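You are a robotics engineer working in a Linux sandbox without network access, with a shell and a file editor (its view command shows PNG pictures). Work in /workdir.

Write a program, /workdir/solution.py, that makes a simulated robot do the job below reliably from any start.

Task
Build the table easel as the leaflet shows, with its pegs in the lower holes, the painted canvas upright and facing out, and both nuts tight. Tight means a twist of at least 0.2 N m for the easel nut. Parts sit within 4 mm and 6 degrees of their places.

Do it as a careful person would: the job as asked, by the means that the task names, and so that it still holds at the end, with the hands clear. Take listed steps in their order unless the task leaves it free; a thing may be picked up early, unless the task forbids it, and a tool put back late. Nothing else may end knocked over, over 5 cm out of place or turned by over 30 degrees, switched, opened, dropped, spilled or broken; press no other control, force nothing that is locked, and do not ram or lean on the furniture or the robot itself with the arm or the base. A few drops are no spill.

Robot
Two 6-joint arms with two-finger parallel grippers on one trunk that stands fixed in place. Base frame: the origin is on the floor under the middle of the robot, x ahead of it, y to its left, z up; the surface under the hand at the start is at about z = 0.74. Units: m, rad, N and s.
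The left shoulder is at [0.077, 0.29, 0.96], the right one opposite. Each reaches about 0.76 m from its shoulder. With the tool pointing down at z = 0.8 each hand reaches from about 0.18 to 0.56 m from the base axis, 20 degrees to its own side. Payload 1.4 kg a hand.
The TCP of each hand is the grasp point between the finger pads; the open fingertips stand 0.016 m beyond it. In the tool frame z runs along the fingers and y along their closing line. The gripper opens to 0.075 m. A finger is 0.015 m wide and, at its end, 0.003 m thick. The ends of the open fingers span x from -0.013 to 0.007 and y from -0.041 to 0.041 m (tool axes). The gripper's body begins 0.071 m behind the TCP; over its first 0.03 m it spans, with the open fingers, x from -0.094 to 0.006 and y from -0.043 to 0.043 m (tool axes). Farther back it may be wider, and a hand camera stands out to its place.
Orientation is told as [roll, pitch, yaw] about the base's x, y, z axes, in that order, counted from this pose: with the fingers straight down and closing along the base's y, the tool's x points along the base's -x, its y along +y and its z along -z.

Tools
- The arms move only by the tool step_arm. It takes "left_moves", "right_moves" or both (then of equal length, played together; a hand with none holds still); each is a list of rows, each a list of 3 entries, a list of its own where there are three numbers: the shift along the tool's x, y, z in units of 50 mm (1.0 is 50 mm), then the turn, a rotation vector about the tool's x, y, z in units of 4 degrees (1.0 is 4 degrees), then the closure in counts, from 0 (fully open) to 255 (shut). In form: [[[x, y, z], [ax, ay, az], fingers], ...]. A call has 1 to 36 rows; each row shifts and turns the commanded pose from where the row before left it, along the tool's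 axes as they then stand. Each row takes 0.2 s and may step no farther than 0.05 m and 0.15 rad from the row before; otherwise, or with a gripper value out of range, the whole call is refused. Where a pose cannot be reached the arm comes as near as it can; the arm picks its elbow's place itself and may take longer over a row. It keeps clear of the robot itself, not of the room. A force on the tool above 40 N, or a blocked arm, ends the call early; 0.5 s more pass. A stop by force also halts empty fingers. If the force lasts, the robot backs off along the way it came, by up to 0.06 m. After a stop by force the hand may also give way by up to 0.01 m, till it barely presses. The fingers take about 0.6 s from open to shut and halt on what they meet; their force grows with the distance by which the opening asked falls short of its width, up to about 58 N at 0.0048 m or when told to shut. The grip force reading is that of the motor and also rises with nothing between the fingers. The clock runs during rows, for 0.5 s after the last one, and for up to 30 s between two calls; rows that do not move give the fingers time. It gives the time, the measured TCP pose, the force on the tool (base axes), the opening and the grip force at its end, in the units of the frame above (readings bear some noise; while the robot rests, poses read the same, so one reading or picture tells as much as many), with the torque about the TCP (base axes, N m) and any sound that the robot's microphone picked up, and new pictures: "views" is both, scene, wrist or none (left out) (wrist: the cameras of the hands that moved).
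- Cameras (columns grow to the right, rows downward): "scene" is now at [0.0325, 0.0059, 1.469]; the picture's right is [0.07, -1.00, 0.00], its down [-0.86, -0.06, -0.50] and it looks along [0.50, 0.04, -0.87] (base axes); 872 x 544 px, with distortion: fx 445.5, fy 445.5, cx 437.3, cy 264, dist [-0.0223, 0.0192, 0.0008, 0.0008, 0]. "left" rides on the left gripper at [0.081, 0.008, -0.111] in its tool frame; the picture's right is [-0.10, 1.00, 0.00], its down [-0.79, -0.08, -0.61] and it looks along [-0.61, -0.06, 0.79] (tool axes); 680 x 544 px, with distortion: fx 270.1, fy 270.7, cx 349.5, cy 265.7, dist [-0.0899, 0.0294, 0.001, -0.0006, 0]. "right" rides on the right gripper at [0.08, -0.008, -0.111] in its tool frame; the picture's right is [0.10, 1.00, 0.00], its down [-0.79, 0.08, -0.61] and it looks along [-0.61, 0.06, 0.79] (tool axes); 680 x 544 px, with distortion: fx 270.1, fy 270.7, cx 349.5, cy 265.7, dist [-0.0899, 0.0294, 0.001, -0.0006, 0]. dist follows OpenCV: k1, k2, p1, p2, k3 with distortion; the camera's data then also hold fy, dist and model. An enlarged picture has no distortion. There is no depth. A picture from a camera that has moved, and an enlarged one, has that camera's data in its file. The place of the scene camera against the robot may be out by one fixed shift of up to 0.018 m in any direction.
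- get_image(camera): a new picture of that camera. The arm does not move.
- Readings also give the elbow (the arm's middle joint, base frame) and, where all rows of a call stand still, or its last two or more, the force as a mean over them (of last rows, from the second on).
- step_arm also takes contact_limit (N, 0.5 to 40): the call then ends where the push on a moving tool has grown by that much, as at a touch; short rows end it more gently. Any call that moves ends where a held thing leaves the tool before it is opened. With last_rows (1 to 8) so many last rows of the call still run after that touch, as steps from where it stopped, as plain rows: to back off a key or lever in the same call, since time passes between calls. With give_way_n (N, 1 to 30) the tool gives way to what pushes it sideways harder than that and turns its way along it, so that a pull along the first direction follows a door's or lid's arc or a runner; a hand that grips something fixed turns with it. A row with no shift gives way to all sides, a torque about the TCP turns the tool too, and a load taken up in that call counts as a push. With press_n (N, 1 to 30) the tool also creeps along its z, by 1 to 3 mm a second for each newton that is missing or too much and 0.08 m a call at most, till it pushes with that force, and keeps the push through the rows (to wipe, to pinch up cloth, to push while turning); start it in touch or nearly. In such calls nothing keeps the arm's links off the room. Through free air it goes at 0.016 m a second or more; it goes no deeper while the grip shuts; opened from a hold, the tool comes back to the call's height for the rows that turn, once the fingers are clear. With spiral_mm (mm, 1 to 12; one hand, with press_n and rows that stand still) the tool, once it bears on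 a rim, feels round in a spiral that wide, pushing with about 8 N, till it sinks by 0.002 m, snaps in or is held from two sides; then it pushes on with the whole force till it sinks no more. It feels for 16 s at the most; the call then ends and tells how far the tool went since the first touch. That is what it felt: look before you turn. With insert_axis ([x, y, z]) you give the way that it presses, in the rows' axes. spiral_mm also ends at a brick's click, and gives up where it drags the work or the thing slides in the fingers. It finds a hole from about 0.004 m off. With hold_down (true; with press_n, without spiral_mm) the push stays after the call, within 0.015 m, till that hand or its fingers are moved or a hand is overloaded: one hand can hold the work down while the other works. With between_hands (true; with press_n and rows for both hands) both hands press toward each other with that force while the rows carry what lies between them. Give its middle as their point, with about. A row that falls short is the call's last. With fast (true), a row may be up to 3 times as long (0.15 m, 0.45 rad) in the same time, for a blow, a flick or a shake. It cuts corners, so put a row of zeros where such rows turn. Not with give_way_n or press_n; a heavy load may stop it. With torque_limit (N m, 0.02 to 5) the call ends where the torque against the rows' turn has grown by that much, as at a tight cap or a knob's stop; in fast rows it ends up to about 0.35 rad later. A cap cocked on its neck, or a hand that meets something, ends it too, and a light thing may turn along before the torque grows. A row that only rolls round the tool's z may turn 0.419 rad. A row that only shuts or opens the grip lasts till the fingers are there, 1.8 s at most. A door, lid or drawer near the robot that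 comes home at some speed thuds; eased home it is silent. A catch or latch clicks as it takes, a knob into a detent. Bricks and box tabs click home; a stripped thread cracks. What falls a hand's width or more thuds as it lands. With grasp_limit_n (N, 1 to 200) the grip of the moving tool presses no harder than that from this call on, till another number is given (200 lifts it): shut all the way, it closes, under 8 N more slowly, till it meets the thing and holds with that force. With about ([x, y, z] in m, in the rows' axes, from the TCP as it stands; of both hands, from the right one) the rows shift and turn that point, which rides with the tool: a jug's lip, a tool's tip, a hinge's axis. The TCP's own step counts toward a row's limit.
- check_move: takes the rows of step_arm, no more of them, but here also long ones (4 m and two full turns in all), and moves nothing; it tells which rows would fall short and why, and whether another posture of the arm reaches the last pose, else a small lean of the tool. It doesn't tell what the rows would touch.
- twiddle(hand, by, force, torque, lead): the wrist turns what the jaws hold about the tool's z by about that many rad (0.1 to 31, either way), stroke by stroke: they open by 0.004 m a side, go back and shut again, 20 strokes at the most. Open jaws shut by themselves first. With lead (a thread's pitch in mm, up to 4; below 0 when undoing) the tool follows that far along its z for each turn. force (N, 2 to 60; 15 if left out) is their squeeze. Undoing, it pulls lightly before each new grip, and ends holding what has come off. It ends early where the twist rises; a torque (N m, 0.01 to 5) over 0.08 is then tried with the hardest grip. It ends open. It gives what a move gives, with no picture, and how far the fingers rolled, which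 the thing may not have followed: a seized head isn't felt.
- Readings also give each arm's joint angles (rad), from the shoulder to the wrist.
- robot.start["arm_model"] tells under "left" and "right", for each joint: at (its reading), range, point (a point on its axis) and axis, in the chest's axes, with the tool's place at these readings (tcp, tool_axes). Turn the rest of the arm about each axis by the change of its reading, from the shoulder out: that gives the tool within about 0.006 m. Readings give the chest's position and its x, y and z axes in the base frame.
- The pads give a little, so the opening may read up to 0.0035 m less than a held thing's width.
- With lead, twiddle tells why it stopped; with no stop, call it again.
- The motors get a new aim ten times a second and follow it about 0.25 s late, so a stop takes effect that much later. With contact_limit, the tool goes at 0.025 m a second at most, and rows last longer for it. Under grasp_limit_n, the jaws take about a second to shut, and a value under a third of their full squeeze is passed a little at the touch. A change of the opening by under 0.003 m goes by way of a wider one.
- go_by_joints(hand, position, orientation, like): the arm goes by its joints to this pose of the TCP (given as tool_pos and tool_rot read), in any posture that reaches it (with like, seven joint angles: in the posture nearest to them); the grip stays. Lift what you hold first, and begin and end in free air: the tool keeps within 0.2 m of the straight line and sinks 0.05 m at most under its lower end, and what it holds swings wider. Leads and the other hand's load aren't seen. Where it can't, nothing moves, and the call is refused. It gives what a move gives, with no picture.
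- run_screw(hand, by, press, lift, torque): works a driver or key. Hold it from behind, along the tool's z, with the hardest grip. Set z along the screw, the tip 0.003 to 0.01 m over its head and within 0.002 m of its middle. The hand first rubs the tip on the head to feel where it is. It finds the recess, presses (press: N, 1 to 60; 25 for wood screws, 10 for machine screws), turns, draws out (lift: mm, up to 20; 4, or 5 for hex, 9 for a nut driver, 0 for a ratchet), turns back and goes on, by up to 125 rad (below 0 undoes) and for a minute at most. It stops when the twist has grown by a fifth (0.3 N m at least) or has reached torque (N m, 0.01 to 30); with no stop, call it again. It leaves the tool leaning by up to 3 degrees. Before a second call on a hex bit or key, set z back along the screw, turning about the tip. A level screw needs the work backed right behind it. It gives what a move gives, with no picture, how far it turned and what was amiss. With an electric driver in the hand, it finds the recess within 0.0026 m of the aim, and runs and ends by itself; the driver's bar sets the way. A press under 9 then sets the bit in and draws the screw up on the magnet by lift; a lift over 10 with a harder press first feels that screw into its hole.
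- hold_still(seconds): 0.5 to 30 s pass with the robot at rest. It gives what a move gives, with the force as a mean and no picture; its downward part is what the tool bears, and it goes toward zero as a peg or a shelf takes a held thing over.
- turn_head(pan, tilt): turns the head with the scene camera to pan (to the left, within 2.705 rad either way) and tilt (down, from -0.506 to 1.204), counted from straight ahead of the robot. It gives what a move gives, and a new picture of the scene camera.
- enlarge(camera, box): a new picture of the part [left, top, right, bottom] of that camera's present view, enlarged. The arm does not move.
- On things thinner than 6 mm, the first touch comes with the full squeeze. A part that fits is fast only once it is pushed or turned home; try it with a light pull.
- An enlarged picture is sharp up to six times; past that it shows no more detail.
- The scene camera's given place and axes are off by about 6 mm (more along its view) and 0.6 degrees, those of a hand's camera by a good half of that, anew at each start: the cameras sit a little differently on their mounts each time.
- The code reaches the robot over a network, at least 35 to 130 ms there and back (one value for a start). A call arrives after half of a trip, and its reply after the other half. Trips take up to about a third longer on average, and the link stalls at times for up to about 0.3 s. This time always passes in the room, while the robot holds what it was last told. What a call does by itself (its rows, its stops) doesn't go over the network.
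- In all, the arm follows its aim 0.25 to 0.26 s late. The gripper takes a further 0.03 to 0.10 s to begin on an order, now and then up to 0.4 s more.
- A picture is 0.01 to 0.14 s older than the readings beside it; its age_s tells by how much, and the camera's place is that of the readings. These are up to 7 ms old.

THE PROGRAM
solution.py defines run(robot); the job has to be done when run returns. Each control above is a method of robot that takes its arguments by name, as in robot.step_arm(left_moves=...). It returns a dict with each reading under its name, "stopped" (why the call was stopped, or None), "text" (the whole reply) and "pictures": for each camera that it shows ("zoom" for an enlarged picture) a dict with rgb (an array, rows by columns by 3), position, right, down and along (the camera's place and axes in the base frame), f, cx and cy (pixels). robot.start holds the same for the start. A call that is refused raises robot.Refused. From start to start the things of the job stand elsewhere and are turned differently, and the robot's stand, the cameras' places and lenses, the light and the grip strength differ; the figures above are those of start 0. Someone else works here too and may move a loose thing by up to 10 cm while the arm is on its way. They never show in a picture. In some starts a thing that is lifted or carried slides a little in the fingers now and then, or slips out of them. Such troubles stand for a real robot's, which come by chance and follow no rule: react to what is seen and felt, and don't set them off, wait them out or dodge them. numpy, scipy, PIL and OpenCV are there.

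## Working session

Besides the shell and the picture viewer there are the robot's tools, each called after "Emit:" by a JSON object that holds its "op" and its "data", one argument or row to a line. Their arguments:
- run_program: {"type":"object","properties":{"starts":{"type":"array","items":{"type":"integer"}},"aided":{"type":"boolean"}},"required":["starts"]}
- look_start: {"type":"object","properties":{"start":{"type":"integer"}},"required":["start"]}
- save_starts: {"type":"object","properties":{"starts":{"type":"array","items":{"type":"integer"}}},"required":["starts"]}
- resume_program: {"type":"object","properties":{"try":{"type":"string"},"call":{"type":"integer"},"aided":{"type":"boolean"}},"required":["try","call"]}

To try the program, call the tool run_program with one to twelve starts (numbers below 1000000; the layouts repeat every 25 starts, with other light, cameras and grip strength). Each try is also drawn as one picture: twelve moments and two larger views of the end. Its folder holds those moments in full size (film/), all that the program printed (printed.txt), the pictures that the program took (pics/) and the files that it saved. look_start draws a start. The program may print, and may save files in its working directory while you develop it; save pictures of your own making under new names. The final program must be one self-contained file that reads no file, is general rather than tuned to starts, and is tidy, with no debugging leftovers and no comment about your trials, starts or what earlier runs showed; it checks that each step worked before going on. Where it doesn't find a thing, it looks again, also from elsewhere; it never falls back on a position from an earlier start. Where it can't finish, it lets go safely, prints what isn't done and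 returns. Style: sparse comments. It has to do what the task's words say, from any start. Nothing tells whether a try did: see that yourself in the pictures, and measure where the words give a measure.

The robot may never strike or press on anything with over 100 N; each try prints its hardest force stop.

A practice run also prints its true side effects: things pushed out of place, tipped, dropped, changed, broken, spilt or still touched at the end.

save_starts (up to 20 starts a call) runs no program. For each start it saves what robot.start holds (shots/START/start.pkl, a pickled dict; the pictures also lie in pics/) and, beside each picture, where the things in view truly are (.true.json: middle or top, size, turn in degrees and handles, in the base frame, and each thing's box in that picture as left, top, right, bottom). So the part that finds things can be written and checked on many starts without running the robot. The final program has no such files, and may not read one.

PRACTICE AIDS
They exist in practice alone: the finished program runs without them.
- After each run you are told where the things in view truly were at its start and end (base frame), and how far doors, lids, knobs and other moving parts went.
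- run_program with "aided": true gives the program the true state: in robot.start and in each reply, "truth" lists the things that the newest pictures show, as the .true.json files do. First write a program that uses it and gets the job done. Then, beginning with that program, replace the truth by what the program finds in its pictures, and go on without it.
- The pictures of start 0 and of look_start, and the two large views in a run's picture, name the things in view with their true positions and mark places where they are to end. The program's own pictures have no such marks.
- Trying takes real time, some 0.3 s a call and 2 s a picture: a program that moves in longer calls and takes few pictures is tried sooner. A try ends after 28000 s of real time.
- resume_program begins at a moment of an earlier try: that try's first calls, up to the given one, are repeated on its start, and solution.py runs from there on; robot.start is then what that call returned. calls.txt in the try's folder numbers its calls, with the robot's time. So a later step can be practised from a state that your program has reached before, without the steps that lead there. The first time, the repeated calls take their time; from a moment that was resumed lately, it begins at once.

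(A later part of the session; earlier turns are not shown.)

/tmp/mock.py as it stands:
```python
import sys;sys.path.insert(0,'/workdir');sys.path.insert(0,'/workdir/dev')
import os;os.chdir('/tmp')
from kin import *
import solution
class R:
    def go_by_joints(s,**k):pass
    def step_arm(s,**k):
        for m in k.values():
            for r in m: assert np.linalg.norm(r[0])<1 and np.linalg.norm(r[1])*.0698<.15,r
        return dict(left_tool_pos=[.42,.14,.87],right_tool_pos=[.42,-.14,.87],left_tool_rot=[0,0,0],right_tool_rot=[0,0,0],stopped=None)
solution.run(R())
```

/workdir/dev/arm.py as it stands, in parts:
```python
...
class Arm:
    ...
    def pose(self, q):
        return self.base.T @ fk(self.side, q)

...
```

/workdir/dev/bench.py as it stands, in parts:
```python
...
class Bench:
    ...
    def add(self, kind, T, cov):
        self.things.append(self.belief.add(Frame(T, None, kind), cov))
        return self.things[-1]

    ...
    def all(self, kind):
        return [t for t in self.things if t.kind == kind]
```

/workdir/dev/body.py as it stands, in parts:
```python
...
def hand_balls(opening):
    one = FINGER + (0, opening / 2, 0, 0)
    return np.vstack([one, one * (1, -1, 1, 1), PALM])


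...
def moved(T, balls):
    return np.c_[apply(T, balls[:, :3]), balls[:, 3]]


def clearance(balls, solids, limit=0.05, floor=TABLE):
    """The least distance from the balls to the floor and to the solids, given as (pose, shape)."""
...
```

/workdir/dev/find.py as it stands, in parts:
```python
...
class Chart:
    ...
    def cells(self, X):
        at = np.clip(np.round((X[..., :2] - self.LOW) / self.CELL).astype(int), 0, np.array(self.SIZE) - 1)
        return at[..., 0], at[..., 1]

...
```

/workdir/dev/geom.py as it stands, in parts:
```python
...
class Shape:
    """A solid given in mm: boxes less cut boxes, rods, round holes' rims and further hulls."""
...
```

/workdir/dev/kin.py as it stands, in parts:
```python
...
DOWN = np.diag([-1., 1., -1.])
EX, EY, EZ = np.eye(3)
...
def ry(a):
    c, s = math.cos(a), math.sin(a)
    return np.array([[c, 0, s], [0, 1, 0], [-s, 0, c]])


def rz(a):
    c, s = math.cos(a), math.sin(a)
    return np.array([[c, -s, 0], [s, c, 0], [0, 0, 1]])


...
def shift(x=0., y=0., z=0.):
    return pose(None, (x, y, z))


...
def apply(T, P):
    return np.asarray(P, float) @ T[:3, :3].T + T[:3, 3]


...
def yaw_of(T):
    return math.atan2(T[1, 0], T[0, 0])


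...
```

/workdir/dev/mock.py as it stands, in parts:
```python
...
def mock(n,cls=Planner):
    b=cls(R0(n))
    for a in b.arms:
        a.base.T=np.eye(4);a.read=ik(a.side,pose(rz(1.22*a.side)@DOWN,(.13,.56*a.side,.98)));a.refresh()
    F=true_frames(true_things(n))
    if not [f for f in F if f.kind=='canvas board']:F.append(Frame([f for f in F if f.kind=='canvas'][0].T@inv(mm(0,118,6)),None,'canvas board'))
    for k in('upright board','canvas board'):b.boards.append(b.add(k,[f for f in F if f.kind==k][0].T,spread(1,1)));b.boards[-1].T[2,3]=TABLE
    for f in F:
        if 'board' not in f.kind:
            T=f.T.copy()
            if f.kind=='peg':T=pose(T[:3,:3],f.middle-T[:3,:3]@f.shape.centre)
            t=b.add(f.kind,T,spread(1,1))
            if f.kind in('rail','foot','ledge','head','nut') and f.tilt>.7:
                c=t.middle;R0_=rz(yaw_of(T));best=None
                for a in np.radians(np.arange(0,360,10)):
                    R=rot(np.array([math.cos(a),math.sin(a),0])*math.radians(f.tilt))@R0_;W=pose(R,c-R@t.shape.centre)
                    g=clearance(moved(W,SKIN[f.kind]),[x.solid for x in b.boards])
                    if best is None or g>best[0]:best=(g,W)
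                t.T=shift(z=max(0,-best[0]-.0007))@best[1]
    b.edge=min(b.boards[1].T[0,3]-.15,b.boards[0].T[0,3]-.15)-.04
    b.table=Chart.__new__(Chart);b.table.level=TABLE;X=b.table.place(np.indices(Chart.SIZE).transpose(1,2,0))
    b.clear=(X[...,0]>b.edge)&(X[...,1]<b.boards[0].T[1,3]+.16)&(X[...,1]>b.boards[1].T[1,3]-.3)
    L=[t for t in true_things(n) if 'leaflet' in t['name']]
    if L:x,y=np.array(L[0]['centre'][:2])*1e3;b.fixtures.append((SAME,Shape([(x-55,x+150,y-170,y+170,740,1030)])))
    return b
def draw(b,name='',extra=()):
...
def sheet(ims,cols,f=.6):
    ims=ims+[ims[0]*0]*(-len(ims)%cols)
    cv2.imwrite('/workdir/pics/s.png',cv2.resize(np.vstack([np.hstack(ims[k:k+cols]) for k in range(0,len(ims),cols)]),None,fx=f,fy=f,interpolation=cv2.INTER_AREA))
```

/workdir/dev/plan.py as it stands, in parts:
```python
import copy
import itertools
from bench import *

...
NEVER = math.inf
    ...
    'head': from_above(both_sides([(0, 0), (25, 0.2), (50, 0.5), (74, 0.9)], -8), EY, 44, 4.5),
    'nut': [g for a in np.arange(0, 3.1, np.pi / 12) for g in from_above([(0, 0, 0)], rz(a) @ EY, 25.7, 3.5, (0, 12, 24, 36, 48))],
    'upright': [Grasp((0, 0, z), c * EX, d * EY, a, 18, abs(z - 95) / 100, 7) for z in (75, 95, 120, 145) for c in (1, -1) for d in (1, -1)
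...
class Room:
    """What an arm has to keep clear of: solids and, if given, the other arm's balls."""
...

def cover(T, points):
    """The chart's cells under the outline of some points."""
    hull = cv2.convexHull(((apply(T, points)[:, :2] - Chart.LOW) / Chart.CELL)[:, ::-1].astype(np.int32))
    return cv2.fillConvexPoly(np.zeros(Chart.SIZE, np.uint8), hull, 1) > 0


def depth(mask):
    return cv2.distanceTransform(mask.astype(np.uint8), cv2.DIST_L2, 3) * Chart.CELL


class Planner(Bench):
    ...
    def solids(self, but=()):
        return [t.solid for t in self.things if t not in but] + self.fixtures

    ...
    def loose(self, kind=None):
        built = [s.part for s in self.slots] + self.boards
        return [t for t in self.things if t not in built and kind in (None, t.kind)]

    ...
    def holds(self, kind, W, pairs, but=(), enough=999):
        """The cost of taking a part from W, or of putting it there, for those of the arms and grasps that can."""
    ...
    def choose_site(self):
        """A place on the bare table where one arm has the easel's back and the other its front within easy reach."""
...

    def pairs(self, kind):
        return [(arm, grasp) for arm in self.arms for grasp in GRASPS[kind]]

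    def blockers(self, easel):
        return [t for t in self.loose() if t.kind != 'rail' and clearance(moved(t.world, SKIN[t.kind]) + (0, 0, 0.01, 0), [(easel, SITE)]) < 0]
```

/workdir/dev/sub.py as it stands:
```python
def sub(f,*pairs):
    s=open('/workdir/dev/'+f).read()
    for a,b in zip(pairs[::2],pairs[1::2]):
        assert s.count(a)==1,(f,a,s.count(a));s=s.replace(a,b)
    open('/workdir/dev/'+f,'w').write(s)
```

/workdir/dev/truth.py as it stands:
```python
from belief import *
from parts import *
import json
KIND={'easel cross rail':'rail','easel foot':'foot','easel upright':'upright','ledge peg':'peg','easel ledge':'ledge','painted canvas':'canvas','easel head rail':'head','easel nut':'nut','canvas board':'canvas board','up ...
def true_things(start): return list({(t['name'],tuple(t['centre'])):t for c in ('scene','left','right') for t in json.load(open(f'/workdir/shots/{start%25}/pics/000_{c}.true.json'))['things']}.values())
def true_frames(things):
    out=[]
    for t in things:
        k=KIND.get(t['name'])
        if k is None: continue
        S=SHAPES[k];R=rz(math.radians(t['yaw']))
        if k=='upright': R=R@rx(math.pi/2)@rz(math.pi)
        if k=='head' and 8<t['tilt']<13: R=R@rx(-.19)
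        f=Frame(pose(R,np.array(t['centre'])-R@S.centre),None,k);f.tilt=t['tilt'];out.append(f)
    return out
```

View /workdir/pics/s.png

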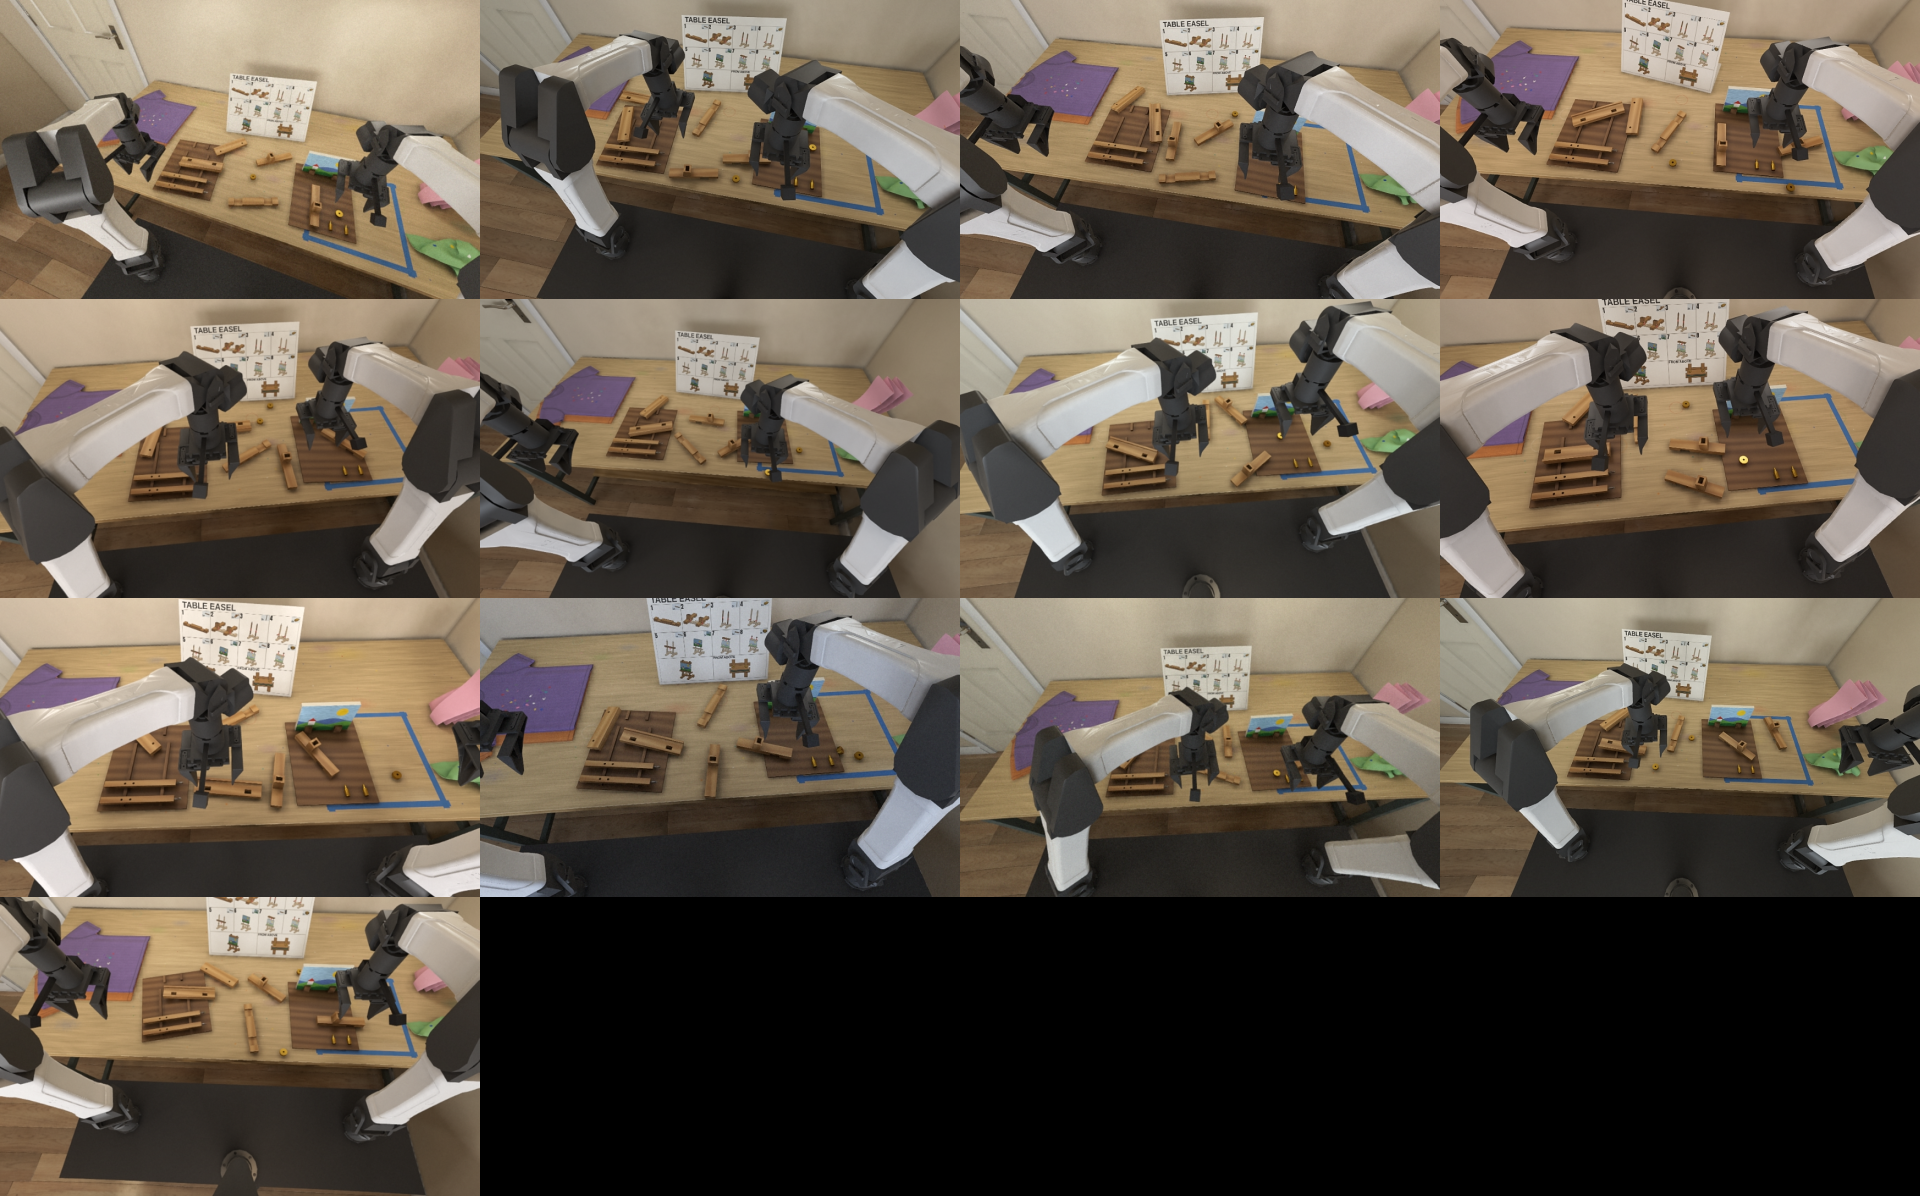

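```bash
cd /workdir/dev; export OMP_NUM_THREADS=1 OPENBLAS_NUM_THREADS=1; python - <<'E'
from sub import sub
sub('mock.py',"""    L=[t for t in true_things(n) if 'leaflet' in t['name']]
    if L:x,y=np.array(L[0]['centre'][:2])*1e3;b.fixtures.append((SAME,Shape([(x-55,x+150,y-170,y+170,740,1030)])))
""","""    x,y=(b.boards[0].T+b.boards[1].T)[:2,3]*500;b.fixtures.append((SAME,Shape([(x+325,x+500,y-170,y+170,740,1030)])))
""")
sub('plan.py',"import itertools\n","import heapq\nimport itertools\n",
"(0, 12, 24, 36, 48))]","(0, 12, 24, 36, 46, 53))]",
"""def cover(T, points):""",'''DRAGS = {'rail': [(88, 0, 18), (-88, 0, 18)], 'foot': [(0, -53, 18), (0, 100, 18)], 'ledge': [(87, -7, 13.8), (-87, -7, 13.8)],
         'head': [(74, -8, 13.8), (-74, -8, 13.8)], 'nut': [(0, 0, 14)]}


def fingertip(arm, at, slant):
    """The pose in which shut fingers, slanted away from the shoulder, touch a point from above."""
    swing, pitch, roll = slant
    R = rz(math.atan2(at[1] - 0.3 * arm.side, at[0] - 0.06) + swing) @ ry(-pitch) @ rz(roll) @ DOWN
    tips = moved(pose(R), hand_balls(0)[:2 * len(FINGER)])
    tips = tips[:, :3] - np.outer(tips[:, 3], EZ)
    return pose(R, at - tips[tips[:, 2].argmin()])


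def trailed(W, shape, spot, step):
    """A part's pose after a spot on it has been drawn a short way, its far end trailing."""
    at = apply(W, spot)
    bar = (at - apply(W, shape.centre))[:2] * 2.3
    turn = (bar[0] * step[1] - bar[1] * step[0]) / (bar @ bar) if bar @ bar > 0.002 else 0
    return shift(*at + step) @ pose(rz(turn)) @ shift(*-at) @ W


def cover(T, points):''',
"""    def pairs(self, kind):""",'''    def drag_way(self, part):
        """An arm, and the tool poses and part poses along which a fingertip draws a part to where it can be gripped; or None."""
        around, skin = self.solids([part]), SKIN[part.kind] + (0, 0, 0.003, 0)
        least = min(0.002, clearance(moved(part.world, skin), around) - 0.001)
        inside = depth(self.clear | cover(part.world, part.shape.points))
        slants = np.radians(list(itertools.product((0, 15, -15, 30, -30, 45, -45), (30, 42, 52, 60, 66), (0, 50, -50, 90, -90))))
        steps = 0.02 * np.array([rz(a) @ EX for a in np.arange(12) * np.pi / 6])
        queue, done, order = [], set(), itertools.count()

        def cost(arm, W, spot, slant):
            return Room(arm, around + [(W, part.shape)]).cost(fingertip(arm, apply(W, spot) + 0.006 * EZ, slant), 0)

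        for arm, spot in itertools.product(self.arms, np.array(DRAGS.get(part.kind, [])) / 1000):
            costs = np.array([cost(arm, part.world, spot, s) + 0.3 * s[1] for s in slants])
            for k in np.argsort(costs)[:4]:
                if costs[k] < NEVER:
                    heapq.heappush(queue, (0.02 * costs[k], next(order), 0.02 * costs[k], arm, spot, k, [part.world]))
        while queue and len(done) < 900:
            _, _, far, arm, spot, k, way = heapq.heappop(queue)
            W, at = way[-1], apply(way[-1], spot)
            cell = (arm, *spot, *np.round(at[:2] / 0.018), round(yaw_of(W) / 0.2))
            if cell in done or cost(arm, W, spot, slants[k]) == NEVER:
                continue
            done.add(cell)
            turned = [shift(*at) @ pose(rz(a)) @ shift(*-at) @ W for a in (0, 0.12, -0.12)]
            if len(way) > 1 and all(len(self.holds(part.kind, T, self.pairs(part.kind), [part], 2)) > 1 for T in turned):
                return arm, [fingertip(arm, apply(T, spot), slants[k]) for T in way], way
            for step in steps:
                T = trailed(trailed(W, part.shape, spot, step / 2), part.shape, spot, step / 2)
                balls = moved(T, skin)
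                room = clearance(balls, around, 0.012)
                if room > least and inside[self.table.cells(balls)].min() > 0.004:
                    more = far + 0.032 - room + (0.4 * np.linalg.norm(apply(way[-2], spot) - at + step) if len(way) > 1 else 0)
                    ahead = math.hypot(*(at + step - (0.4, 0.1 * arm.side, 0))[:2])
                    heapq.heappush(queue, (more + 0.8 * ahead, next(order), more, arm, spot, k, way + [T]))
        return None

    def pairs(self, kind):''')
E
cat > /tmp/g4.py <<'E'
import sys,time;sys.path.insert(0,'/workdir/dev')
from mock import *
ims=[]
ORDER=['rail','foot','upright','peg','ledge','canvas','head','nut']
for n,kind in eval(sys.argv[1]):
    b=mock(n);b.site=b.choose_site()
    t=[t for t in b.loose(kind) if len(b.holds(t.kind,t.world,b.pairs(t.kind),[t],2))<2]
    if not t:print(n,kind,'graspable');continue
    t=t[0];blk=b.blockers(b.site)
    b.things=[x for x in b.things if x is t or x in b.boards or (ORDER.index(x.kind)>ORDER.index(kind) and x not in blk)]
    for s in b.slots:
        if ORDER.index(s.kind)<ORDER.index(kind):s.part=b.add(s.kind,b.site@s.T,0)
    t0=time.time();r=b.drag_way(t)
    print(n,kind,'%.1fs'%(time.time()-t0),r and (r[0].name,len(r[1]),r[1][0][:3,2],r[1][0][:3,3],r[1][-1][:3,3]))
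    ims.append(draw(b,n,[(W,t.shape) for W in r[2][1:]] if r else []))
sheet(ims,4,.75)
E
python /tmp/g4.py "[(0,'ledge'),(1,'foot'),(3,'rail'),(3,'nut'),(6,'head'),(7,'head'),(9,'foot'),(10,'rail'),(13,'ledge'),(17,'foot')]"
```

```text
0 ledge 1.7s ('left', 9, array([ 0.5  ,  0.017, -0.866]), array([0.655, 0.317, 0.768]), array([0.59 , 0.201, 0.768]))
1 foot 0.4s ('right', 4, array([ 0.606,  0.283, -0.743]), array([ 0.643, -0.025,  0.771]), array([ 0.585, -0.016,  0.771]))
3 rail 0.4s ('left', 3, array([ 0.478, -0.146, -0.866]), array([0.612, 0.128, 0.773]), array([0.572, 0.128, 0.773]))
3 nut 0.6s ('right', 5, array([ 0.675,  0.616, -0.407]), array([0.707, 0.034, 0.763]), array([ 0.652, -0.02 ,  0.763]))
6 head 0.6s ('left', 6, array([ 0.496,  0.066, -0.866]), array([0.682, 0.22 , 0.779]), array([0.667, 0.146, 0.779]))
7 head 1.4s ('left', 10, array([ 0.493,  0.083, -0.866]), array([0.676, 0.242, 0.773]), array([0.589, 0.122, 0.773]))
9 foot 0.7s ('right', 17, array([ 0.658, -0.121, -0.743]), array([ 0.694, -0.244,  0.771]), array([ 0.544, -0.048,  0.771]))
10 rail 0.4s ('right', 11, array([ 0.91 ,  0.081, -0.407]), array([ 0.763, -0.042,  0.767]), array([0.614, 0.042, 0.767]))
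13 ledge 1.5s None
17 foot 0.4s ('left', 5, array([ 0.398, -0.303, -0.866]), array([0.649, 0.058, 0.773]), array([0.57 , 0.058, 0.773]))
```

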